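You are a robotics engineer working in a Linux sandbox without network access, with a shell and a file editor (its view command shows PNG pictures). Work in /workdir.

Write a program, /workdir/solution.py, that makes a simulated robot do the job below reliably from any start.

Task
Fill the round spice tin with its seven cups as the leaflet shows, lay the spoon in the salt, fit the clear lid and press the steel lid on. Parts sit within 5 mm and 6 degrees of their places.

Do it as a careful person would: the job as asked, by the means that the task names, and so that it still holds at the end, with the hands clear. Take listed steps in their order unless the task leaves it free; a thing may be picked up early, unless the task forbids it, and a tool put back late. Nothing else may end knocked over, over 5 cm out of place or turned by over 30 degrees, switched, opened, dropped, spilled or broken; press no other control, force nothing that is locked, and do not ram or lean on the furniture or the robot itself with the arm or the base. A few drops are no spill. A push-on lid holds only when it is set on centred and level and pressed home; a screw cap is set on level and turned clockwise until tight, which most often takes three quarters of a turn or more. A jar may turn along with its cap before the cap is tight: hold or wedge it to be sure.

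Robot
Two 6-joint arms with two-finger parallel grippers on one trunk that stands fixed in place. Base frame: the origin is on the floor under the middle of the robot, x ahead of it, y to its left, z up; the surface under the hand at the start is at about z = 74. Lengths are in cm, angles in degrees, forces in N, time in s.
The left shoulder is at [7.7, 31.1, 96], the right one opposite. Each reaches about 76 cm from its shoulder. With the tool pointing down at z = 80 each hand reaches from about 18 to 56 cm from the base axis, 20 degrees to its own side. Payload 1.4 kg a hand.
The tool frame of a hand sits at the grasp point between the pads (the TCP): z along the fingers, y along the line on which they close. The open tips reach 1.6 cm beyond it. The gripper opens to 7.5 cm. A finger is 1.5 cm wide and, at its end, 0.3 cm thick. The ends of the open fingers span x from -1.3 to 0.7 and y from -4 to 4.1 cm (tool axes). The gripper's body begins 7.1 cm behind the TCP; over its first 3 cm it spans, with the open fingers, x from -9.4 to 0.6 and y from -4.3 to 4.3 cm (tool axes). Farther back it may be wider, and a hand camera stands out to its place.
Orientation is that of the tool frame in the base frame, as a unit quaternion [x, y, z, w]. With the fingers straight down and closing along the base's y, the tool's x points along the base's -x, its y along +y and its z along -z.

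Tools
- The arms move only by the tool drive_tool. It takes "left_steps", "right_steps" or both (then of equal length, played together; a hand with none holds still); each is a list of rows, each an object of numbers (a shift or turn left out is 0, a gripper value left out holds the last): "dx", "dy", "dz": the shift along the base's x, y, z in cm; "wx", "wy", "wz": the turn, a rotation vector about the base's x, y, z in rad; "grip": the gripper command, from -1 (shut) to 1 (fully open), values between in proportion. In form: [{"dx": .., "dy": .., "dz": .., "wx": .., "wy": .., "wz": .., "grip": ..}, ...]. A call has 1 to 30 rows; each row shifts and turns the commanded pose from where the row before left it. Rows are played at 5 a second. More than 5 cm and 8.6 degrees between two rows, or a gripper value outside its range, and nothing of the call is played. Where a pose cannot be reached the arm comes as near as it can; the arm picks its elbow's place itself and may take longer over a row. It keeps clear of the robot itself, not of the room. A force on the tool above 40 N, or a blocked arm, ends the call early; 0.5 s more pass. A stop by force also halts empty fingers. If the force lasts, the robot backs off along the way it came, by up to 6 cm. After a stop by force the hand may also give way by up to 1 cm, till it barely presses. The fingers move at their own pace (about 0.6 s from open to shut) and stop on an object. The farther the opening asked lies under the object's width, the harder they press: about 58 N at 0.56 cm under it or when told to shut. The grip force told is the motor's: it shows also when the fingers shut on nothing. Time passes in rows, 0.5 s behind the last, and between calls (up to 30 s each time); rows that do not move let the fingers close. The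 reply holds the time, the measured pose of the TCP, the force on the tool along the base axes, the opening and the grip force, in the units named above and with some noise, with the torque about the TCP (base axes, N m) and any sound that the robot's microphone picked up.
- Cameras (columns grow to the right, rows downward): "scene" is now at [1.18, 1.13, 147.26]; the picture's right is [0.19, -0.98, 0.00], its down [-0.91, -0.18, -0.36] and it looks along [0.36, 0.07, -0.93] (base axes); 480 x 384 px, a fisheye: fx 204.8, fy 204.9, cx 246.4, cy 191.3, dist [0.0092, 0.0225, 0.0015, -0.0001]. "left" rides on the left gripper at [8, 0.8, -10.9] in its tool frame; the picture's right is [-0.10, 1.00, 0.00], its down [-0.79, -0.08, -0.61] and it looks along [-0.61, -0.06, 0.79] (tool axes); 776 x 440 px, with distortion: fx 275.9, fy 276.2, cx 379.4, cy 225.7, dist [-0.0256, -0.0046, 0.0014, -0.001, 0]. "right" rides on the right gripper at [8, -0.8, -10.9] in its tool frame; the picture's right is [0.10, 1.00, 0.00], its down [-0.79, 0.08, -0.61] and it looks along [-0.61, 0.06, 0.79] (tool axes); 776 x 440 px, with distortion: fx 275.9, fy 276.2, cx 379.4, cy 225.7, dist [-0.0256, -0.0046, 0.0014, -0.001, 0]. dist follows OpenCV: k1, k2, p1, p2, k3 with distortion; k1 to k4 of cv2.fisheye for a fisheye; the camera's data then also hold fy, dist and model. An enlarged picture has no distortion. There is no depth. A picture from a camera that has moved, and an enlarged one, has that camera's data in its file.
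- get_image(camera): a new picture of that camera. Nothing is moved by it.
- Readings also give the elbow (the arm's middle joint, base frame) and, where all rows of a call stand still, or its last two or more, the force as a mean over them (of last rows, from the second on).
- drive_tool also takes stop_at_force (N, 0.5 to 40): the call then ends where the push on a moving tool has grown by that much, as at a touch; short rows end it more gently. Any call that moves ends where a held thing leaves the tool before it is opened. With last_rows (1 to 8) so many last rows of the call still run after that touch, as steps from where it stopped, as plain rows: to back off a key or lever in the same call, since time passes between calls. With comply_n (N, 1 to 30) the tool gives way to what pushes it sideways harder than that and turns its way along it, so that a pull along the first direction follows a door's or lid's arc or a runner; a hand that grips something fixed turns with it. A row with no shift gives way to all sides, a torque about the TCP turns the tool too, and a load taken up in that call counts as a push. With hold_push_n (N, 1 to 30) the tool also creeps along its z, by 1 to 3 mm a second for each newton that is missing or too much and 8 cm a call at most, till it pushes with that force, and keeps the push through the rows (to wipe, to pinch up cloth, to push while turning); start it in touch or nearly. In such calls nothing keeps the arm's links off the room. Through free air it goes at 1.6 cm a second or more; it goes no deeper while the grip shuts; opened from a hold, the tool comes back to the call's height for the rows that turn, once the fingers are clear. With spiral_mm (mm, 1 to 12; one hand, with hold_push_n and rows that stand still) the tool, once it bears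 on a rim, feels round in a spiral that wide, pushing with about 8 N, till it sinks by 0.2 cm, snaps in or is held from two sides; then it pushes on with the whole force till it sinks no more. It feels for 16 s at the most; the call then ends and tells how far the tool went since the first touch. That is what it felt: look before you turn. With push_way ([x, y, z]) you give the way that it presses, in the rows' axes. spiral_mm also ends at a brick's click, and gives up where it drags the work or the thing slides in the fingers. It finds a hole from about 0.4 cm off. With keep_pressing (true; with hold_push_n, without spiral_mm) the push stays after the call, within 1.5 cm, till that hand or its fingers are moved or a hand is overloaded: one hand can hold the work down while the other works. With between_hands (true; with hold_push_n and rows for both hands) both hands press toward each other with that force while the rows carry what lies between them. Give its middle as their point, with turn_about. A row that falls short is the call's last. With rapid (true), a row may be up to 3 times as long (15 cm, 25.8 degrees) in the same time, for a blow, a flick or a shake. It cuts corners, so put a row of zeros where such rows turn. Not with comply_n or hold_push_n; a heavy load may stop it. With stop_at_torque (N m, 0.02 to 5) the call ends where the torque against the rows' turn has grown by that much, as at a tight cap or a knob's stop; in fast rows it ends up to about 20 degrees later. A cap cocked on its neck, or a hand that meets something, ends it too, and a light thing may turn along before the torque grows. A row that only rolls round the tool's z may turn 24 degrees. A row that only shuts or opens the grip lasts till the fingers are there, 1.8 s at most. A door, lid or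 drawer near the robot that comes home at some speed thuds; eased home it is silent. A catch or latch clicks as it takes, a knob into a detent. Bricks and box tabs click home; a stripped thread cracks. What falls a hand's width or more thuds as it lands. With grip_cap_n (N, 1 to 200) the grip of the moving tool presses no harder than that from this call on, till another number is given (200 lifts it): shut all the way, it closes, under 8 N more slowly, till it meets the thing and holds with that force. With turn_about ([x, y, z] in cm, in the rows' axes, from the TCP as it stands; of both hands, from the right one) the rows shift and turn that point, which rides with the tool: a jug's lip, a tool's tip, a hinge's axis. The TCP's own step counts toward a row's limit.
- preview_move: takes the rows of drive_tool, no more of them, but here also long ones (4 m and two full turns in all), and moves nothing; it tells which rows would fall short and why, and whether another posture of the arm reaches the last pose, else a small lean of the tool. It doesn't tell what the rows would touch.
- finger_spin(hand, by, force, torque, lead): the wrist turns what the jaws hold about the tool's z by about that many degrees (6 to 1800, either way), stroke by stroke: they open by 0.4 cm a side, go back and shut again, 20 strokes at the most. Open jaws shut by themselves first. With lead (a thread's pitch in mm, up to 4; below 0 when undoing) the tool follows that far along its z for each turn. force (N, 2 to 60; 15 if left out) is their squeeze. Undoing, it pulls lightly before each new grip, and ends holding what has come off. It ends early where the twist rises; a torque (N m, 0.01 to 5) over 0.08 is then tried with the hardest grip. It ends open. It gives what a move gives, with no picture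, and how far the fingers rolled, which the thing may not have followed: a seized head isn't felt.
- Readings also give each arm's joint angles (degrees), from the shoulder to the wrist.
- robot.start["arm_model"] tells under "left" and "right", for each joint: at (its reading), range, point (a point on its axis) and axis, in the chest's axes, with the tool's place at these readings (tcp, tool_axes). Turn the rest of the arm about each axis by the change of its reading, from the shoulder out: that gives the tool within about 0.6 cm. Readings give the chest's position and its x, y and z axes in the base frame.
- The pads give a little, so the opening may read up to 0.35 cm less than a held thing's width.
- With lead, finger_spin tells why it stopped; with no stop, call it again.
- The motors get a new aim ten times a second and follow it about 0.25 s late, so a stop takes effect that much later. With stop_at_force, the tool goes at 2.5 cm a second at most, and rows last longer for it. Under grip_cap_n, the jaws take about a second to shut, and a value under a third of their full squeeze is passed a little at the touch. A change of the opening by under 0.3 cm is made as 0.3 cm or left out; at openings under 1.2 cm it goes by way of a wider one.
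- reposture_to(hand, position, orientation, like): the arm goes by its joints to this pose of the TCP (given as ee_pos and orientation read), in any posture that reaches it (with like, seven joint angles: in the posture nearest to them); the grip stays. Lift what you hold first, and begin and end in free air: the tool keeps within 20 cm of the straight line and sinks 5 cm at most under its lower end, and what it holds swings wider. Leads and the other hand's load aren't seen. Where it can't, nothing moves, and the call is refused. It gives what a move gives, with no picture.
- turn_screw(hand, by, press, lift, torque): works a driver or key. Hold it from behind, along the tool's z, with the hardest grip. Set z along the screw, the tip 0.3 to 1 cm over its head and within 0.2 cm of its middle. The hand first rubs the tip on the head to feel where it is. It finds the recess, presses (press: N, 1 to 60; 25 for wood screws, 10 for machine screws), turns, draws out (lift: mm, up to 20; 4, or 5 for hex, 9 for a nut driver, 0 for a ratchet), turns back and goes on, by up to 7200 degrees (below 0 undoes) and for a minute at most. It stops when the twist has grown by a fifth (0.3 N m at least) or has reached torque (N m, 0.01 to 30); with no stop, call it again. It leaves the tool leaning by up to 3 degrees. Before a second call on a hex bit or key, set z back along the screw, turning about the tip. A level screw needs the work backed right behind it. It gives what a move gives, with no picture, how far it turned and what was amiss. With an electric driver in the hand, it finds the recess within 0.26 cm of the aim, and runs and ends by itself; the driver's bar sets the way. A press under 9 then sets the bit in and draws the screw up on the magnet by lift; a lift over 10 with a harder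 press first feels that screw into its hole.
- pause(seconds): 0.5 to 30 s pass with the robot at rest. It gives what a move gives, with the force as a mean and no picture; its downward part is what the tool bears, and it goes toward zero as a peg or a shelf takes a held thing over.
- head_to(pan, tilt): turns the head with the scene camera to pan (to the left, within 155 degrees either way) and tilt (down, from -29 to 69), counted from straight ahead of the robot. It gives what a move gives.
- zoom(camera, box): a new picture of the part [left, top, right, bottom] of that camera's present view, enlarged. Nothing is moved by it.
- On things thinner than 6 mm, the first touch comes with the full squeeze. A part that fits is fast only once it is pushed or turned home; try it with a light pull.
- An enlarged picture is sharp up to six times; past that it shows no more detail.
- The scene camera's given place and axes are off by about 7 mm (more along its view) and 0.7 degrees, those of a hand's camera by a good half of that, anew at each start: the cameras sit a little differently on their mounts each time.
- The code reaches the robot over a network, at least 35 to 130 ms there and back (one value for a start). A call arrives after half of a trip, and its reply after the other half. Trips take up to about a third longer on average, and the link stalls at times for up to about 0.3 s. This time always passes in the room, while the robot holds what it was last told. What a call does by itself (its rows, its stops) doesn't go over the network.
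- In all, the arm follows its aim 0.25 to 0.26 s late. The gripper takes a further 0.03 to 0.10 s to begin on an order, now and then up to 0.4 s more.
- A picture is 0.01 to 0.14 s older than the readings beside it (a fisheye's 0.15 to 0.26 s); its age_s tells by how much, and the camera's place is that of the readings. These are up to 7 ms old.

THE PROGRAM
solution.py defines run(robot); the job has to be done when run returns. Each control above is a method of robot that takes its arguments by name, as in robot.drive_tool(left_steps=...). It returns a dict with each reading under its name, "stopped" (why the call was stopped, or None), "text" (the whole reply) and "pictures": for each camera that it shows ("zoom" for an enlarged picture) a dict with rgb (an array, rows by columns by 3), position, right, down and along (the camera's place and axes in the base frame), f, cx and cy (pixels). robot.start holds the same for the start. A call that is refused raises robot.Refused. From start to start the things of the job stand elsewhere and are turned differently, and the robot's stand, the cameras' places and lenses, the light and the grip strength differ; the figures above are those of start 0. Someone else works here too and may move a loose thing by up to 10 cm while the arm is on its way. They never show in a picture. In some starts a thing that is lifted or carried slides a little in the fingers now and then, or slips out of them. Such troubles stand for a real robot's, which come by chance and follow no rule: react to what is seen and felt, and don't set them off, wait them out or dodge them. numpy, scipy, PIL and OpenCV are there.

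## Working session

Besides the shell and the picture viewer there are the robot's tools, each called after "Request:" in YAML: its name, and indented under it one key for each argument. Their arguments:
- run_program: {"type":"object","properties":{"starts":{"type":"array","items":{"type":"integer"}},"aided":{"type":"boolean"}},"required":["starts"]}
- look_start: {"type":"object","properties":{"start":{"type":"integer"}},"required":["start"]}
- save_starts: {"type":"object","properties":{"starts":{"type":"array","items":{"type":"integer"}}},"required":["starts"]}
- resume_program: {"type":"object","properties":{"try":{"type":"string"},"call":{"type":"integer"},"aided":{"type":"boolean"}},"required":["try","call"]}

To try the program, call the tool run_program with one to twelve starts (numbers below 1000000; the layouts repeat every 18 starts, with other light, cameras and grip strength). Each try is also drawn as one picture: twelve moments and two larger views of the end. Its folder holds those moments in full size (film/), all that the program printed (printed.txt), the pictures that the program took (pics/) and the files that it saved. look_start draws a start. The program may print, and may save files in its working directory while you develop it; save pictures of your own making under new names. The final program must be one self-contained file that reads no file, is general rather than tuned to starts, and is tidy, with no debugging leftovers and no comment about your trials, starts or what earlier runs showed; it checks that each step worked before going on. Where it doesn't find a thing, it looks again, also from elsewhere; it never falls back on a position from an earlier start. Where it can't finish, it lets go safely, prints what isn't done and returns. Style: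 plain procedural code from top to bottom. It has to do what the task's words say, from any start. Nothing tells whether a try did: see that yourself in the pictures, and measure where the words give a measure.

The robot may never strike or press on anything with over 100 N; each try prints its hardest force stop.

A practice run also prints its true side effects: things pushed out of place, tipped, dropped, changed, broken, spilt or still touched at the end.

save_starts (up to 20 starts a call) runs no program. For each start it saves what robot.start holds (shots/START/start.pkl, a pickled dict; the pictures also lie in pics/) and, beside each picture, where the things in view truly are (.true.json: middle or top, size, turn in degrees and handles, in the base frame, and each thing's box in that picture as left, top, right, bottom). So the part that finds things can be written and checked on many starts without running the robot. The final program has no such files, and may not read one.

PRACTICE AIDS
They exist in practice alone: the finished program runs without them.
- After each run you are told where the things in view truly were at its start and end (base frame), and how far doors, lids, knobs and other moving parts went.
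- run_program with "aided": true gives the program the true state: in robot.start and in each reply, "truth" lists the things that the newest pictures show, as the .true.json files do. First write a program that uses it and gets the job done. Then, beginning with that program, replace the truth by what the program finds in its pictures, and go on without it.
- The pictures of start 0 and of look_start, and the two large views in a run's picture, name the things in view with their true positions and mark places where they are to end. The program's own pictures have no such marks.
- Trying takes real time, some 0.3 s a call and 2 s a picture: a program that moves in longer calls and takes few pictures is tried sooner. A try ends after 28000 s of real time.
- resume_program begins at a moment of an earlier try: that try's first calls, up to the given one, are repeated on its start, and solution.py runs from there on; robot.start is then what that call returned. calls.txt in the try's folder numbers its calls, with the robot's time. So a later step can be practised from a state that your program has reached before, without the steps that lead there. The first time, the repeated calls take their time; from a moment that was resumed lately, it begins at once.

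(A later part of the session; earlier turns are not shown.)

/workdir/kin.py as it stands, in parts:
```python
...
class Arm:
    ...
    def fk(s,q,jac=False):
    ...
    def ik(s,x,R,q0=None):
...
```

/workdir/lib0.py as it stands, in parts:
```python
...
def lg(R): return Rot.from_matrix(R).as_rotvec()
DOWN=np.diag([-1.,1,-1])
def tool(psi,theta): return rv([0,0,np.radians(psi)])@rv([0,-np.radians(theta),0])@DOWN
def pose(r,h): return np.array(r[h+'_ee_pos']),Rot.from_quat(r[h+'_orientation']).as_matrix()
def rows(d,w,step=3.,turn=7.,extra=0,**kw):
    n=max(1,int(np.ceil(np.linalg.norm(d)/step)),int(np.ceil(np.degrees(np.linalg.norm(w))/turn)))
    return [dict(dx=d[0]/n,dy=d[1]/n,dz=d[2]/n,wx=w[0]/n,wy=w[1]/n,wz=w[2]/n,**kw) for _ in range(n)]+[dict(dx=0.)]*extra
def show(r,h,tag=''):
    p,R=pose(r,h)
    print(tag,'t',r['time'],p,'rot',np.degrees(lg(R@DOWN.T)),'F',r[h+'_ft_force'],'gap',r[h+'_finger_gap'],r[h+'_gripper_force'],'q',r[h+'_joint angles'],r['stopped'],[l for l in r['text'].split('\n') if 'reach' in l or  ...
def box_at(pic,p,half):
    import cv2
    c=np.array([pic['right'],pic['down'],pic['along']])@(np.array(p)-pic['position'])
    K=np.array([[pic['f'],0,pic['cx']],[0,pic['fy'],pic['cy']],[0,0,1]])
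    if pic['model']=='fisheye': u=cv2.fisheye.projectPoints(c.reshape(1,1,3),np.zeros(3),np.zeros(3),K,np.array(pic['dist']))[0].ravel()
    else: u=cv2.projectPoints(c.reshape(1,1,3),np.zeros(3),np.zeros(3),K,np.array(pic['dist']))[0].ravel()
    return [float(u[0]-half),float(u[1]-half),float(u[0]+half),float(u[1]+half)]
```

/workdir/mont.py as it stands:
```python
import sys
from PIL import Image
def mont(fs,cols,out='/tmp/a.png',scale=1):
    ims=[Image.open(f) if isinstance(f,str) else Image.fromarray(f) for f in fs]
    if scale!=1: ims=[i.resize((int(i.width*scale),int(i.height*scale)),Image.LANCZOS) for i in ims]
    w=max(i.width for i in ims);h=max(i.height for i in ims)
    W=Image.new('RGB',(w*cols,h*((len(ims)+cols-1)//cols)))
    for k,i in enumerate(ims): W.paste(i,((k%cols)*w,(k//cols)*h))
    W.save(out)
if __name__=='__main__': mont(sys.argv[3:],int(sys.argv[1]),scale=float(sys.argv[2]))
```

View /tmp/a.png

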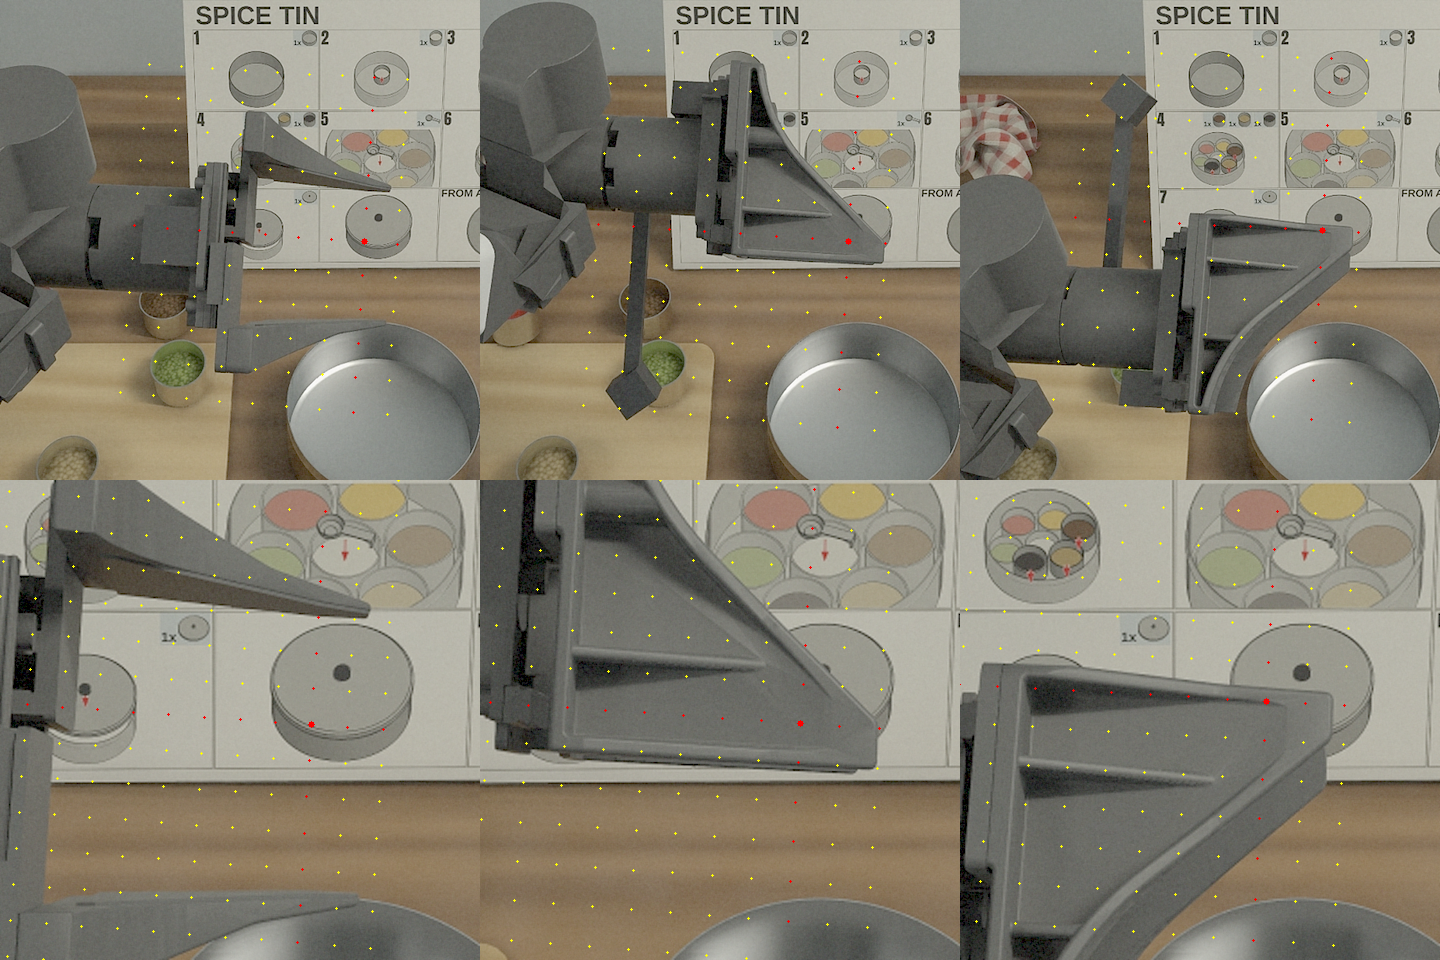

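```bash
cd /workdir; sed -n '/^class Arm/,/return q,np.linalg.norm(e)/p' kin.py >> lib0.py; cat >> lib0.py <<'E'
def move(robot,h,P,R,r,extra=2):
    p,Q=pose(r,h); rs=rows(P-p,lg(R@Q.T),extra=extra)
    for i in range(0,len(rs),30): r=robot.drive_tool(**{h+'_steps':rs[i:i+30]})
    return r
def jmove(robot,h,arm,P,R,r,extra=2):
    q0=np.array(r[h+'_joint angles'])[[0,1,3,4,5,6]]
    q1,e=arm.ik(P,R,q0)
    n=int(np.abs(q1-q0).max()/4)+2
    p,Q=pose(r,h); p0=p; rs=[]
    for k in range(1,n+1):
        x,S=arm.fk(q0+(q1-q0)*k/n)
        x[2]=max(x[2],min(P[2],p0[2]))
        rs+=rows(x-p,lg(S@Q.T),step=4.5,turn=8); p,Q=x,S
    rs+=[dict(dx=0)]*extra
    for i in range(0,len(rs),30): r=robot.drive_tool(**{h+'_steps':rs[i:i+30]})
    return r
E
cat > e3.py <<'E'
def run(robot):
    rng=np.random.default_rng(1)
    r=robot.head_to(pan=0,tilt=58)
    pic=robot.get_image(camera='scene')['pictures']['scene']
    T={t['name']:t for t in robot.start['truth']} if isinstance(robot.start['truth'],list) else robot.start['truth']
    print(robot.start['truth'])
    out=[]
    for h,home in (('left',[25,48,97]),('right',[27,-44,97])):
        arm=Arm(robot.start['arm_model'][h])
        n=0
        while n<(26 if h=='left' else 14):
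            psi=rng.uniform(-130,130); th=rng.uniform(-15,35)
            R=tool(psi,th)
            look=np.array([rng.uniform(38,52),rng.uniform(0,22) if h=='left' else rng.uniform(-5,10),78])
            d=R@np.array([-0.35,0,0.94]); z=rng.uniform(88,99)
            c=look-d*((78-(z+(R@[8,0,-10.9])[2]))/d[2])
            P=c-R@[8,0,-10.9]
            q,e=arm.ik(P,R,[0,30,90,50,90,0])
            if e>0.05 or P[0]>54 or P[0]<25 or (q<arm.rng[:,0]+4).any() or (q>arm.rng[:,1]-4).any() or abs(P[1])>32: continue
            n+=1
            r=jmove(robot,h,arm,P,R,r); show(r,h)
            z=robot.zoom(camera=h,box=[235,40,535,240])
            out.append((h,r,z['pictures']['zoom']))
        r=jmove(robot,h,arm,np.array(home,float),DOWN,r)
    pickle.dump((robot.start,out),open('data.pkl','wb'))
E
cat lib0.py e3.py > solution.py
```

```text
(no output)
```

Request:
run_program:
  starts: [8,15]
  aided: true

```text
start 8: the program ran to its end; ended at 242 s after 96 calls; force stops 0; side effects: none; picture: runs/006_start8/film.png
truly, at the start (base frame, cm): round spice tin middle [42.0, -10.3, 77.4], turned -91.0 degrees; salt cup middle [40.0, 12.5, 76.8], turned -90.0 degrees; turmeric cup middle [28.5, 21.2, 76.8], turned 93.0 degrees; chilli cup middle [58.6, 21.7, 76.0], turned -122.0 degrees; fennel cup middle [49.0, 12.5, 76.8], turned -90.0 degrees; mustard cup middle [37.6, 22.9, 76.8], turned 61.0 degrees; coriander cup middle [46.5, 30.6, 76.8], turned -142.0 degrees; cumin cup middle [49.0, 21.5, 76.8], turned -90.0 degrees; little spice spoon middle [30.2, 11.2, 75.2], turned -76.0 degrees; clear inner lid middle [30.6, -53.3, 75.5], turned 88.0 degrees; spice tin lid middle [45.9, -32.3, 76.1], turned 92.0 degrees; square beech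 board middle [40.0, 21.5, 74.4], turned -90.0 degrees; grey drying mat middle [41.4, -40.9, 74.2], turned -88.0 degrees; spice tin leaflet middle [74.0, -9.1, 87.3], turned -99.0 degrees
truly, at the end (base frame, cm): round spice tin middle [42.0, -10.3, 77.4], turned -91.0 degrees; salt cup middle [40.0, 12.5, 76.8], turned -90.0 degrees; turmeric cup middle [28.5, 21.2, 76.8], turned 93.0 degrees; chilli cup middle [58.6, 21.7, 76.0], turned -122.0 degrees; fennel cup middle [49.0, 12.5, 76.8], turned -90.0 degrees; mustard cup middle [37.6, 22.9, 76.8], turned 61.0 degrees; coriander cup middle [46.5, 30.6, 76.8], turned -142.0 degrees; cumin cup middle [49.0, 21.5, 76.8], turned -90.0 degrees; little spice spoon middle [30.2, 11.2, 75.2], turned -76.0 degrees; clear inner lid middle [30.6, -53.3, 75.5], turned 88.0 degrees; spice tin lid middle [45.9, -32.3, 76.1], turned 92.0 degrees; grey drying mat middle [41.4, -40.9, 74.2], turned -88.0 degrees; square beech board middle [40.0, 21.5, 74.4], turned -90.0 degrees
  0.24 -61.85] F [-1.6, -0.4, -0.6] gap 7.51 0.0 q [24.7, 23.8, 0.0, 82.1, 74.3, 90.0, -37.2] None []
 t 149.5 [25.96  3.42 97.16] rot [ -2.32 -28.87  -9.39] F [0.2, -0.1, 0.5] gap 7.51 0.0 q [58.6, 1.5, 0.0, 105.9, 52.8, 111.4, 45.2] None []
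 t 153.9 [34.76  6.16 97.92] rot [  9.55 -18.27 -52.53] F [-4.8, 0.3, 3.3] gap 7.51 0.0 q [47.0, 18.9, 0.0, 83.3, 64.1, 104.7, -7.8] None ['left hand out of reach, approached as far as the arm can: row 1 (row 1: the arm would meet the other arm; short by 0.9 cm and 3.0 degrees)']
 t 165.2 [48.28 -6.85 95.77] rot [ 16.82 -19.58  79.72] F [1.1, 1.1, 0.5] gap 7.51 0.2 q [26.1, 43.1, 0.0, 49.9, 72.8, 70.7, -52.4] None []
 t 170.6 [36.72  4.72 88.47] rot [  5.6  -32.93  19.38] F [1.2, 2.7, -0.9] gap 7.51 0.1 q [52.1, 27.6, 0.0, 94.9, 28.5, 107.2, 27.8] None []
 t 174.7 [42.26  1.31 92.85] rot [ -3.25 -13.12 -29.62] F [-1.6, -1.8, -0.7] gap 7.51 0.1 q [40.3, 51.5, 0.0, 41.0, 82.8, 102.5, 69.6] None []
 t 184.5 [47.76 -7.15 88.41] rot [ 17.54 -10.82 114.69] F [0.3, 0.6, 0.6] gap 7.51 0.1 q [27.8, 50.4, 0.0, 53.0, 76.1, 72.7, -87.9] None []
 t 187.9 [38.62 -5.6  96.98] rot [ 16.31 -18.2   83.56] F [4.0, 3.2, 1.4] gap 7.51 0.0 q [34.4, 22.6, 0.0, 79.3, 63.3, 73.1, -48.2] None []
 t 193.4 [39.4  -2.45 96.74] rot [ 0.69 -8.95  5.51] F [-1.7, -1.5, -1.2] gap 7.51 0.1 q [38.2, 40.0, 0.0, 52.4, 79.8, 94.6, 32.3] None []
 t 197.3 [33.81  4.53 93.88] rot [ -5.24 -17.95 -30.65] F [1.8, 0.4, 0.7] gap 7.51 0.0 q [52.6, 39.8, 0.0, 59.1, 79.2, 108.4, 83.1] None []
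 t 207.6 [45.88 -3.45 89.31] rot [ -6.87   3.22 123.19] F [-2.3, -2.0, 0.1] gap 7.51 0.0 q [41.0, 53.1, 0.0, 48.6, 78.8, 96.2, -82.3] None []
 t 215.1 [30.4  -6.49 92.06] rot [  4.18 -27.99  16.14] F [1.5, 0.7, 1.3] gap 7.51 0.0 q [47.4, 2.2, 0.0, 117.4, 35.6, 104.0, 27.8] None []
 t 218.9 [38.24 -9.38 95.85] rot [ 16.18 -30.8   53.74] F [-0.7, 0.1, 0.3] gap 7.51 0.1 q [28.9, 5.6, 0.0, 106.8, 37.0, 75.7, -22.6] None []
 t 223.4 [ 42.8  -11.32  93.26] rot [ 27.55 -20.86 102.85] F [-2.5, 0.1, -0.5] gap 7.51 0.0 q [20.7, 29.7, 0.0, 77.9, 69.5, 60.2, -84.2] None []
 t 226.0 [42.26 -7.09 91.2 ] rot [  5.78  -4.86 101.91] F [-0.1, -0.8, 0.7] gap 7.51 0.0 q [35.4, 38.0, 0.0, 68.4, 70.8, 84.1, -66.5] None []
 t 228.5 [45.23 -6.55 95.45] rot [ 27.33 -18.49 109.04] F [-2.0, -1.8, -0.1] gap 7.51 0.1 q [25.9, 43.4, 0.0, 50.3, 84.1, 62.0, -85.2] None []
 t 236.5 [36.16 -1.   93.03] rot [  2.9  -29.36   9.98] F [1.7, 1.1, 0.6] gap 7.51 0.0 q [47.4, 18.5, 0.0, 95.8, 41.3, 107.1, 33.5] None []

start 15: the program ran to its end; ended at 257 s after 97 calls; force stops 0; side effects: none; picture: runs/006_start15/film.png
truly, at the start (base frame, cm): round spice tin middle [50.5, -8.3, 77.4], turned -94.0 degrees; salt cup middle [46.1, 10.5, 76.8], turned 111.0 degrees; turmeric cup middle [44.2, 24.3, 76.8], turned -60.0 degrees; chilli cup middle [59.0, 30.5, 76.8], turned -90.0 degrees; fennel cup middle [59.0, 12.5, 76.8], turned -90.0 degrees; mustard cup middle [38.3, 33.8, 76.8], turned 51.0 degrees; coriander cup middle [50.6, 34.2, 76.8], turned 77.0 degrees; cumin cup middle [67.2, 21.3, 76.0], turned 179.0 degrees; little spice spoon middle [35.6, 11.6, 74.8], turned -64.0 degrees; clear inner lid middle [50.3, -55.6, 75.5], turned -148.0 degrees; spice tin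 lid middle [56.3, -30.9, 76.1], turned 88.0 degrees; grey drying mat middle [51.2, -39.2, 74.2], turned -92.0 degrees; square beech board middle [50.0, 21.5, 74.4], turned -90.0 degrees
truly, at the end (base frame, cm): round spice tin middle [50.5, -8.3, 77.4], turned -94.0 degrees; salt cup middle [46.1, 10.5, 76.8], turned 111.0 degrees; turmeric cup middle [44.2, 24.3, 76.8], turned -60.0 degrees; chilli cup middle [59.0, 30.5, 76.8], turned -90.0 degrees; fennel cup middle [59.0, 12.5, 76.8], turned -90.0 degrees; mustard cup middle [38.3, 33.8, 76.8], turned 51.0 degrees; coriander cup middle [50.6, 34.2, 76.8], turned 77.0 degrees; cumin cup middle [67.2, 21.3, 76.0], turned 179.0 degrees; little spice spoon middle [35.6, 11.6, 74.8], turned -64.0 degrees; clear inner lid middle [50.3, -55.6, 75.5], turned -148.0 degrees; spice tin lid middle [56.3, -30.9, 76.1], turned 88.0 degrees; grey drying mat middle [51.2, -39.2, 74.2], turned -92.0 degrees; square beech board middle [50.0, 21.5, 74.4], turned -90.0 degrees
.21 -98.57] F [1.3, -1.9, 0.0] gap 7.49 0.0 q [29.4, 25.3, 0.0, 90.2, 63.5, 86.9, -69.2] None []
 t 154.5 [38.2  18.13 95.21] rot [  0.12   0.6  -62.26] F [-0.3, 0.2, -0.8] gap 7.49 0.0 q [24.8, 23.9, 0.0, 82.0, 74.6, 90.1, -37.5] None []
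 t 160.2 [25.95  3.6  97.13] rot [ -1.97 -29.23  -9.28] F [0.7, -0.6, -0.6] gap 7.49 0.1 q [58.7, 1.2, 0.0, 106.2, 52.9, 112.0, 45.4] None []
 t 169.0 [50.99 15.   91.93] rot [  10.32    6.65 -113.  ] F [-2.5, 1.6, -0.6] gap 7.49 0.1 q [27.3, 50.1, 0.0, 49.1, 81.3, 100.3, -86.1] None []
 t 178.0 [48.43 -6.96 95.58] rot [ 16.91 -20.42  78.41] F [0.3, 0.6, -0.2] gap 7.49 0.0 q [25.7, 42.0, 0.0, 52.6, 70.3, 70.5, -51.3] None []
 t 183.5 [36.79  4.68 88.38] rot [  5.61 -32.59  19.62] F [2.3, 1.6, 0.3] gap 7.49 0.1 q [51.9, 27.9, 0.0, 94.6, 28.8, 106.8, 27.4] None []
 t 187.7 [42.41  1.46 92.56] rot [ -3.37 -13.24 -29.72] F [1.5, 1.7, 0.4] gap 7.49 0.1 q [40.3, 51.9, 0.0, 40.7, 82.5, 102.6, 69.6] None []
 t 197.8 [47.77 -7.34 88.76] rot [ 17.56 -10.97 114.93] F [1.2, 1.0, 0.6] gap 7.49 0.1 q [27.5, 50.0, 0.0, 53.0, 76.5, 72.6, -88.4] None []
 t 201.5 [38.63 -5.61 96.91] rot [ 16.55 -17.82  83.4 ] F [1.3, 1.3, 0.8] gap 7.49 0.0 q [34.3, 23.0, 0.0, 78.9, 63.7, 73.0, -48.0] None []
 t 207.2 [39.22 -2.43 96.74] rot [ 0.46 -9.3   5.86] F [0.3, 0.2, 0.4] gap 7.49 0.0 q [38.5, 39.5, 0.0, 53.2, 79.5, 95.1, 32.3] None []
 t 211.3 [33.85  4.6  93.81] rot [ -5.36 -17.83 -30.76] F [-0.6, -0.9, 0.6] gap 7.49 0.0 q [52.6, 40.2, 0.0, 58.5, 79.6, 108.4, 83.3] None []
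 t 221.9 [45.74 -3.48 89.03] rot [ -6.87   3.78 123.02] F [0.4, 0.7, 0.5] gap 7.49 0.0 q [41.1, 53.3, 0.0, 48.9, 78.7, 96.4, -82.0] None []
 t 229.7 [30.52 -6.59 92.28] rot [  3.83 -28.1   16.03] F [0.8, 0.9, 1.1] gap 7.49 0.0 q [47.2, 2.2, 0.0, 116.9, 36.2, 104.2, 27.7] None []
 t 233.7 [38.44 -9.11 96.06] rot [ 16.43 -30.81  53.89] F [-1.4, -0.3, -0.9] gap 7.49 0.1 q [29.0, 6.2, 0.0, 105.5, 37.6, 75.5, -22.5] None []
 t 238.4 [ 42.78 -11.54  93.09] rot [ 27.26 -21.12 102.77] F [-1.6, -1.2, 0.3] gap 7.49 0.1 q [20.4, 29.2, 0.0, 79.0, 68.6, 60.2, -84.2] None []
 t 241.2 [42.14 -7.07 91.27] rot [  6.03  -4.59 101.66] F [-2.5, -1.8, -0.5] gap 7.49 0.0 q [35.4, 38.0, 0.0, 68.2, 71.3, 83.9, -66.3] None []
 t 243.9 [45.15 -6.55 95.44] rot [ 27.33 -18.9  109.32] F [-3.4, -1.4, -0.5] gap 7.49 0.2 q [25.9, 42.8, 0.0, 51.4, 83.4, 61.9, -85.3] None []
 t 252.0 [36.14 -1.11 93.04] rot [  2.55 -29.     9.98] F [1.3, 1.2, 0.7] gap 7.49 0.0 q [47.3, 18.7, 0.0, 95.4, 41.9, 107.0, 33.4] None []
```

```bash
cd /workdir; ls runs; head -c 1500 runs/006*/printed.txt; python3 mont.py 3 0.7 $(ls runs/006*/pics/*zoom.png | head -12)
```

```text
002_start1
003_start4
004_start4
005_start4
006_start15
006_start8
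==> runs/006_start15/printed.txt <==
[{'name': 'round spice tin', 'centre': [50.5, -8.3, 77.4], 'size': [17.8, 17.8, 6.8], 'yaw': -94.0, 'tilt': 0, 'foot_top_z': [74.0, 80.8]}, {'name': 'salt cup', 'centre': [46.1, 10.5, 76.8], 'size': [5.4, 5.4, 4.0], 'yaw': 111.0, 'tilt': 0, 'foot_top_z': [74.8, 78.8]}, {'name': 'turmeric cup', 'centre': [44.2, 24.3, 76.8], 'size': [5.4, 5.4, 4.0], 'yaw': -60.0, 'tilt': 0, 'foot_top_z': [74.8, 78.8]}, {'name': 'chilli cup', 'centre': [59.0, 30.5, 76.8], 'size': [5.4, 5.4, 4.0], 'yaw': -90.0, 'tilt': 0, 'foot_top_z': [74.8, 78.8]}, {'name': 'fennel cup', 'centre': [59.0, 12.5, 76.8], 'size': [5.4, 5.4, 4.0], 'yaw': -90.0, 'tilt': 0, 'foot_top_z': [74.8, 78.8]}, {'name': 'mustard cup', 'centre': [38.3, 33.8, 76.8], 'size': [5.4, 5.4, 4.0], 'yaw': 51.0, 'tilt': 0, 'foot_top_z': [74.8, 78.8]}, {'name': 'coriander cup', 'centre': [50.6, 34.2, 76.8], 'size': [5.4, 5.4, 4.0], 'yaw': 77.0, 'tilt': 0, 'foot_top_z': [74.8, 78.8]}, {'name': 'cumin cup', 'centre': [67.2, 21.3, 76.0], 'size': [5.4, 5.4, 4.0], 'yaw': 179.0, 'tilt': 0, 'foot_top_z': [74.0, 78.0]}, {'name': 'little spice spoon', 'centre': [35.6, 11.6, 74.8], 'size': [4.4, 2.1, 0.9], 'yaw': -64.0, 'tilt': 13, 'foot_top_z': [73.8, 75.8]}, {'name': 'clear inner lid', 'centre': [50.3, -55.6, 75.5], 'size': [16.9, 16.9, 2.1], 'yaw': -148.0, 'tilt': 0, 'foot_top_z': [74.5, 76.6]}, {'name': 'spice tin lid', 'centre': [56.3, -30.9, 76.1], 'size': [18.5, 18.5, 3.1], 'yaw': 88.0, 'tilt': 0, 'foot_top_z': [74.5, 77.6]}, {'name': 'grey d
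==> runs/006_start8/printed.txt <==
[{'name': 'round spice tin', 'centre': [42.0, -10.3, 77.4], 'size': [17.8, 17.8, 6.8], 'yaw': -91.0, 'tilt': 0, 'foot_top_z': [74.0, 80.8]}, {'name': 'salt cup', 'centre': [40.0, 12.5, 76.8], 'size': [5.4, 5.4, 4.0], 'yaw': -90.0, 'tilt': 0, 'foot_top_z': [74.8, 78.8]}, {'name': 'turmeric cup', 'centre': [28.5, 21.2, 76.8], 'size': [5.4, 5.4, 4.0], 'yaw': 93.0, 'tilt': 0, 'foot_top_z': [74.8, 78.8]}, {'name': 'chilli cup', 'centre': [58.6, 21.7, 76.0], 'size': [5.4, 5.4, 4.0], 'yaw': -122.0, 'tilt': 0, 'foot_top_z': [74.0, 78.0]}, {'name': 'fennel cup', 'centre': [49.0, 12.5, 76.8], 'size': [5.4, 5.4, 4.0], 'yaw': -90.0, 'tilt': 0, 'foot_top_z': [74.8, 78.8]}, {'name': 'mustard cup', 'centre': [37.6, 22.9, 76.8], 'size': [5.4, 5.4, 4.0], 'yaw': 61.0, 'tilt': 0, 'foot_top_z': [74.8, 78.8]}, {'name': 'coriander cup', 'centre': [46.5, 30.6, 76.8], 'size': [5.4, 5.4, 4.0], 'yaw': -142.0, 'tilt': 0, 'foot_top_z': [74.8, 78.8]}, {'name': 'cumin cup', 'centre': [49.0, 21.5, 76.8], 'size': [5.4, 5.4, 4.0], 'yaw': -90.0, 'tilt': 0, 'foot_top_z': [74.8, 78.8]}, {'name': 'little spice spoon', 'centre': [30.2, 11.2, 75.2], 'size': [4.4, 2.1, 0.9], 'yaw': -76.0, 'tilt': 0, 'foot_top_z': [74.8, 75.7]}, {'name': 'clear inner lid', 'centre': [30.6, -53.3, 75.5], 'size': [16.9, 16.9, 2.1], 'yaw': 88.0, 'tilt': 0, 'foot_top_z': [74.5, 76.6]}, {'name': 'spice tin lid', 'centre': [45.9, -32.3, 76.1], 'size': [18.5, 18.5, 3.1], 'yaw': 92.0, 'tilt': 0, 'foot_top_z': [74.5, 77.6]}, {'name': 'square
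```

View /tmp/a.png

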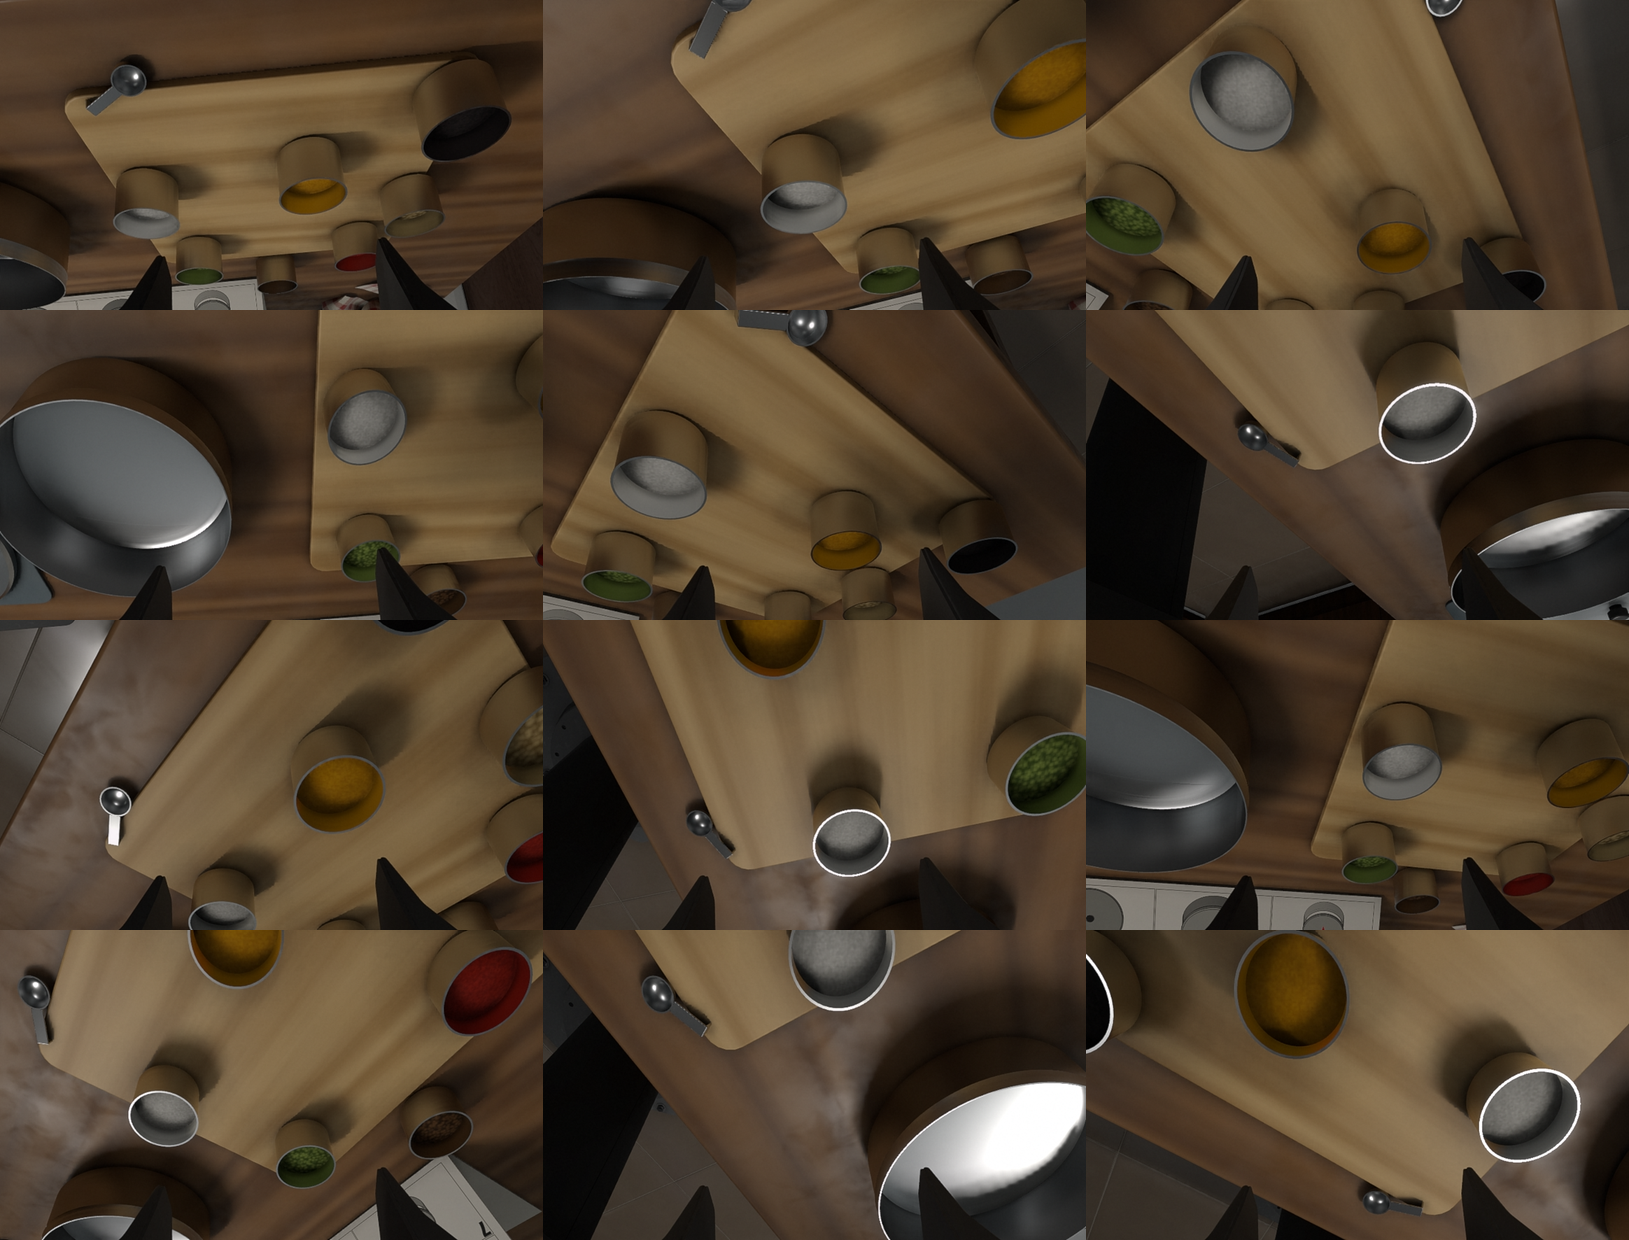

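```bash
cd /workdir; cat > vis.py <<'E'
import numpy as np, cv2
from scipy.spatial.transform import Rotation as Rot
from scipy.optimize import least_squares
UP=np.array([0.,0,1])
def unit(v): 
    v=np.asarray(v,float); return v/np.linalg.norm(v,axis=-1,keepdims=True)
def mkview(pic):
    A=Rot.from_matrix(np.array([pic['right'],pic['down'],pic['along']])).as_matrix()
    return dict(rgb=pic['rgb'],eye=np.array(pic['position'],float),axes=A,f=pic['f'],c=np.array([pic['cx'],pic['cy']]))
def project(view,pts):
    c=(np.asarray(pts)-view['eye'])@view['axes'].T
    return view['c']+view['f']*c[...,:2]/np.maximum(c[...,2:],1e-3)
def sample(im,px,border=cv2.BORDER_CONSTANT):
    px=np.clip(px,-1e4,1e4).astype(np.float32)
    return cv2.remap(im,px[...,0],px[...,1],cv2.INTER_LINEAR,borderMode=border)
def basis(n):
    u=unit(np.cross([0.,1,0],n)); return u,np.cross(n,u)
def features(rgb):
    g=np.log(rgb.astype(np.float32)+14)
    return g@np.array([[.33,-1.,.6],[.34,0,-1.2],[.33,1.,.6]],np.float32)
def ridge(a,o,b):
    r=np.sqrt(np.maximum((o-a)*(o-b),0).sum(-1))
    return r/(r+0.15)
def patch(view,centre,normal,half,res):
    u,v=basis(normal); n=int(half/res); t=np.arange(-n,n+1)*res
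    px=project(view,centre+t[None,:,None]*u+t[:,None,None]*v)
    h,w=view['rgb'].shape[:2]
    ok=(px>=0).all(-1)&(px[...,0]<=w-1)&(px[...,1]<=h-1)
    return sample(view['rgb'],px,cv2.BORDER_REPLICATE),ok
def line_maps(rgb,ok,widths=(3,5),n=12):
    F=cv2.GaussianBlur(features(rgb),(0,0),1.0); h,w=ok.shape
    grey=np.exp(-(np.hypot(F[...,1],F[...,2])/0.7)**2)*0.7+0.3
    def shift(I,d): return cv2.warpAffine(I,np.float32([[1,0,d[0]],[0,1,d[1]]]),(w,h),borderMode=cv2.BORDER_REPLICATE)
    out=[]
    for k in range(n):
        d=np.array([np.cos(np.pi*k/n),np.sin(np.pi*k/n)]); t=np.array([-d[1],d[0]])
        G=(F+shift(F,2*t)+shift(F,-2*t))/3
        out.append(np.max([ridge(shift(G,s*d),G,shift(G,-s*d)) for s in widths],0)*grey*ok)
    return np.array(out,np.float32)
def circle(centre,normal,radius,n=72):
    a=np.arange(n)*2*np.pi/n; u,v=basis(normal)
    return centre[...,None,:]+radius*(np.cos(a)[:,None]*u[...,None,:]+np.sin(a)[:,None]*v[...,None,:])
def search_rim(view,centre,normal,radius,reach,depth,tilt,res=0.04):
    rng=np.random.default_rng(0)
    half=radius*(1+2*np.radians(tilt))+reach+0.6
    rgb,ok=patch(view,centre,normal,half,res)
    M=line_maps(rgb,ok); n=len(M); m=(len(ok)-1)//2
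    u,v=basis(normal); eye=view['eye']; B=np.array([u,v]); dist=np.linalg.norm(centre-eye)
    def pose(x):
        c=centre+x[:,:2]@B
        return c+x[:,2:3]*unit(c-eye),unit(normal+x[:,3:]@B)
    def score(x,maps):
        d=circle(*pose(x),radius,60)-eye
        p=((eye-centre)+d*(((centre-eye)@normal)/(d@normal))[...,None])@B.T/res+m
        t=np.roll(p,-1,1)-np.roll(p,1,1)
        k=np.round(np.arctan2(t[...,0],-t[...,1])*n/np.pi).astype(int)%n
        p=np.clip(np.round(p).astype(int),0,2*m)
        return maps[k,p[...,1],p[...,0]].mean(1)-0.02*((x/lim)**2).sum(1)
    lim=np.array([reach,reach,depth,np.radians(tilt),np.radians(tilt)])+1e-6
    slack=max(radius*(np.radians(tilt)+depth/dist)*0.25,reach/14)
    def blur(k):
        k=int(k/res)
        if k<1: return M
        return np.array([cv2.blur(cv2.dilate(I,np.ones((k+1|1,)*2,np.uint8)),(k+1|1,)*2) for I in M])
    x=rng.uniform(-1,1,(8000,5))*lim*[1,1,.7,.7,.7]
    s=score(x,blur(2*slack)); x=x[np.argsort(-s)[:60]]
    step=np.minimum(lim,[2*slack,2*slack,3*slack*dist/radius,3*slack/radius,3*slack/radius])
    for k in (1.2,0.7,0.4,0.2):
        maps=blur(max(k*slack,res))
        for _ in range(3):
            y=x[:,None]+rng.normal(size=(len(x),40,5))*step*k*0.5; y[:,0]=x
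            s=score(y.reshape(-1,5),maps).reshape(len(x),-1)
            x=y[np.arange(len(x)),s.argmax(1)]
        x=x[np.argsort(-s.max(1))[:max(len(x)//2,8)]]
    c,nn=pose(x[:1])
    return c[0],nn[0]
def trace(view,centre,normal,radius,band,window,n=120):
    if 'F' not in view: view['F']=cv2.GaussianBlur(features(view['rgb']),(0,0),0.7)
    p=project(view,circle(centre,normal,radius,n))
    t=unit(np.roll(p,-1,0)-np.roll(p,1,0)); d=np.c_[t[:,1],-t[:,0]]
    w=np.abs(((project(view,circle(centre,normal,radius+band/2,n))-p)*d).sum(1))
    off=np.arange(-window,window+.01,0.25)
    def at(s): return sum(sample(view['F'],p[:,None]+k*t[:,None]+(off+s[:,None])[...,None]*d[:,None],cv2.BORDER_REPLICATE) for k in (-2,-1,0,1,2))/5
    e=np.maximum(w-0.9,0); g=np.maximum(w+1.0,1.8)
    ia,ib,oa,ob=at(-e),at(e),at(-g),at(g)
    r=np.sqrt(np.maximum((ia-oa)*(ib-ob),0).sum(-1))+0.15*(np.linalg.norm(ia-oa,axis=-1)+np.linalg.norm(ib-ob,axis=-1))*0
    k=(r*np.exp(-0.5*(off/window)**2)).argmax(1); s=r[np.arange(n),k]
    h,wd=view['rgb'].shape[:2]
    ok=(p>4).all(1)&(p[:,0]<wd-5)&(p[:,1]<h-5)
    return p+off[k][:,None]*d,d,ok*s/(s+0.15),ok
def refine_rim(view,centre,normal,radius,band,depth,tilt,windows=(5,3,2)):
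    u,v=basis(normal); B=np.array([u,v]); ray=unit(centre-view['eye'])
    def pose(x): return centre+x[:2]@B+x[2]*ray,unit(normal+x[3:]@B)
    x=np.zeros(5)
    for window in windows:
        q,d,w,ok=trace(view,*pose(x),radius,band,window)
        def miss(x): return ((project(view,circle(*pose(x),radius,len(q)))-q)*d).sum(1)
        for _ in range(3):
            e=miss(x); k=w/np.sqrt(1+(e/(0.25*window))**2)
            J=np.array([(miss(x+1e-4*a)-e)/1e-4 for a in np.eye(5)]).T
            P=np.array([.01,.01,1/depth,1/np.radians(tilt),1/np.radians(tilt)])
            x=x+np.linalg.lstsq(np.vstack([J*k[:,None],np.diag(P)]),-np.r_[e*k,P*x],rcond=None)[0]
    e=miss(x); good=(np.abs(e)<0.8)&(w>0.3)
    c,n=pose(x)
    return dict(centre=c,normal=n,cover=good.mean(),seen=ok.mean(),rms=np.sqrt((e[good]**2).mean()) if good.any() else 9,q=q,d=d,w=w*good)
def draw(view,rims,gamma=0.7):
    im=(255*(view['rgb']/255.)**gamma).astype(np.uint8).copy()
    for r in rims:
        for p,w in zip(r['q'][::2],r['w'][::2]):
            if np.abs(p).max()<5000: cv2.circle(im,tuple(np.round(p).astype(int)),1,(0,255,0) if w>0 else (255,0,255),-1)
    return im
E
cat > c1.py <<'E'
from lib0 import *
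from vis import *
from mont import mont
import sys,time
res={}
for run in sys.argv[1:]:
    st,out=pickle.load(open(f'runs/{run}/data.pkl','rb'))
    T={t['name']:t for t in st['truth']}
    import json
    s=run.split('start')[1]
    for c in ['scene','right','left']:
        for t in json.load(open(f'shots/{s}/pics/000_{c}.true.json'))['things']: T[t['name']]=t
    C=[(n,np.array(t['centre'][:2]+[t['foot_top_z'][1]]),2.64 if 'cup' in n else 8.82,0.12) for n,t in T.items() if ('cup' in n and t['tilt']==0) or n=='round spice tin']
    ims=[];L=[]
    for h,r,pic in out:
        v=mkview(pic); rims=[];t0=time.time()
        for n,c,rad,band in C:
            p=project(v,c)
            if not(20<p[0]<756 and 20<p[1]<420) or np.linalg.norm(c-v['eye'])>45: continue
            cc,nn=search_rim(v,c,UP,rad,2.5,1.5,6,res=0.04 if rad<3 else 0.06)
            f=refine_rim(v,cc,nn,rad,band,2,10); f['name']=n; f['true']=c; f['rad']=rad; rims.append(f)
        print(h,round(time.time()-t0,1),[(f['name'][:4],round(f['cover'],2),round(f['rms'],2),np.round(np.degrees(f['normal'][:2]),1).tolist()) for f in rims]) if len(ims)<8 else 0
        ims.append(draw(v,rims)); L.append((h,r,pic,rims))
    pickle.dump((st,L),open(f'runs/{run}/fits.pkl','wb'))
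mont(ims[:12],3,scale=0.7)
E
python3 c1.py 006_start8 006_start15
```

```text
left 1.1 [('salt', np.float64(0.86), np.float64(0.16), [2.2, -0.4]), ('fenn', np.float64(1.0), np.float64(0.24), [2.4, -0.9]), ('must', np.float64(0.84), np.float64(0.28), [1.5, 0.8]), ('cori', np.float64(0.99), np.float64(0.17), [1.9, -0.7]), ('cumi', np.float64(0.99), np.float64(0.25), [1.8, -0.7])]
left 0.8 [('salt', np.float64(0.85), np.float64(0.08), [2.6, -0.4]), ('chil', np.float64(1.0), np.float64(0.11), [1.9, -0.6]), ('fenn', np.float64(1.0), np.float64(0.2), [2.9, -0.5]), ('cumi', np.float64(1.0), np.float64(0.15), [2.4, -0.8])]
left 1.0 [('salt', np.float64(0.57), np.float64(0.34), [-0.6, -4.6]), ('chil', np.float64(0.34), np.float64(0.13), [0.9, -4.0]), ('fenn', np.float64(1.0), np.float64(0.17), [1.7, -1.3]), ('must', np.float64(0.79), np.float64(0.34), [0.4, -2.8]), ('cumi', np.float64(0.86), np.float64(0.24), [2.1, -2.0])]
left 1.2 [('roun', np.float64(0.28), np.float64(0.2), [-0.8, -1.2]), ('salt', np.float64(0.3), np.float64(0.17), [1.3, -0.6]), ('chil', np.float64(1.0), np.float64(0.08), [1.2, -1.9]), ('fenn', np.float64(1.0), np.float64(0.2), [1.3, -0.6]), ('cumi', np.float64(0.58), np.float64(0.28), [1.3, -2.3])]
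left 1.6 [('salt', np.float64(0.48), np.float64(0.14), [1.8, -1.5]), ('turm', np.float64(0.62), np.float64(0.08), [0.9, -2.1]), ('chil', np.float64(1.0), np.float64(0.1), [-0.2, -2.5]), ('fenn', np.float64(1.0), np.float64(0.17), [0.9, -1.8]), ('must', np.float64(0.54), np.float64(0.37), [2.5, 1.1]), ('cori', np.float64(0.68), np.float64(0.2), [0.6, -3.0]), ('cumi', np.float64(0.97), np.float64(0.21), [0.7, -1.9])]
left 0.8 [('roun', np.float64(0.54), np.float64(0.27), [4.4, -1.5]), ('salt', np.float64(0.72), np.float64(0.19), [4.5, -2.0]), ('fenn', np.float64(0.59), np.float64(0.06), [4.0, -1.9])]
left 1.1 [('salt', np.float64(0.92), np.float64(0.04), [3.3, -0.7]), ('chil', np.float64(0.67), np.float64(0.12), [3.3, -0.4]), ('must', np.float64(1.0), np.float64(0.04), [3.3, -0.6]), ('cori', np.float64(1.0), np.float64(0.11), [3.6, -0.6]), ('cumi', np.float64(0.94), np.float64(0.27), [2.9, -0.8])]
left 0.9 [('salt', np.float64(0.75), np.float64(0.18), [3.0, -1.6]), ('fenn', np.float64(1.0), np.float64(0.02), [3.0, -1.3]), ('must', np.float64(0.55), np.float64(0.15), [3.8, -1.6]), ('cumi', np.float64(0.42), np.float64(0.11), [-0.5, 0.2])]
left 0.8 [('salt', np.float64(0.35), np.float64(0.16), [0.4, 0.8]), ('turm', np.float64(1.0), np.float64(0.12), [-1.1, 1.2]), ('must', np.float64(0.39), np.float64(0.34), [-1.9, 3.5]), ('cori', np.float64(0.94), np.float64(0.14), [0.7, 1.5])]
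left 0.8 [('salt', np.float64(0.65), np.float64(0.19), [0.9, 0.9]), ('turm', np.float64(0.66), np.float64(0.07), [0.1, 1.3]), ('fenn', np.float64(0.92), np.float64(0.18), [0.4, 1.5]), ('cumi', np.float64(0.9), np.float64(0.19), [0.2, 1.3])]
left 0.8 [('salt', np.float64(0.99), np.float64(0.15), [0.5, 0.5]), ('turm', np.float64(1.0), np.float64(0.15), [0.2, -0.4]), ('fenn', np.float64(0.78), np.float64(0.13), [0.7, 0.9]), ('must', np.float64(0.43), np.float64(0.08), [1.3, 0.4])]
left 0.8 [('roun', np.float64(0.64), np.float64(0.13), [0.5, 1.0]), ('salt', np.float64(0.9), np.float64(0.22), [0.3, 0.8]), ('fenn', np.float64(0.82), np.float64(0.24), [0.5, 1.3])]
left 0.8 [('salt', np.float64(0.96), np.float64(0.23), [0.3, 0.8]), ('turm', np.float64(0.8), np.float64(0.34), [0.9, 0.2]), ('fenn', np.float64(1.0), np.float64(0.12), [0.7, 0.6]), ('must', np.float64(0.98), np.float64(0.2), [0.4, 0.1])]
left 0.6 [('roun', np.float64(0.31), np.float64(0.2), [1.2, 1.6]), ('salt', np.float64(1.0), np.float64(0.03), [1.3, 1.6])]
left 0.2 [('turm', np.float64(1.0), np.float64(0.04), [0.1, 1.6])]
left 0.4 [('salt', np.float64(1.0), np.float64(0.02), [0.8, 1.7]), ('fenn', np.float64(0.76), np.float64(0.03), [0.7, 1.9])]
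```

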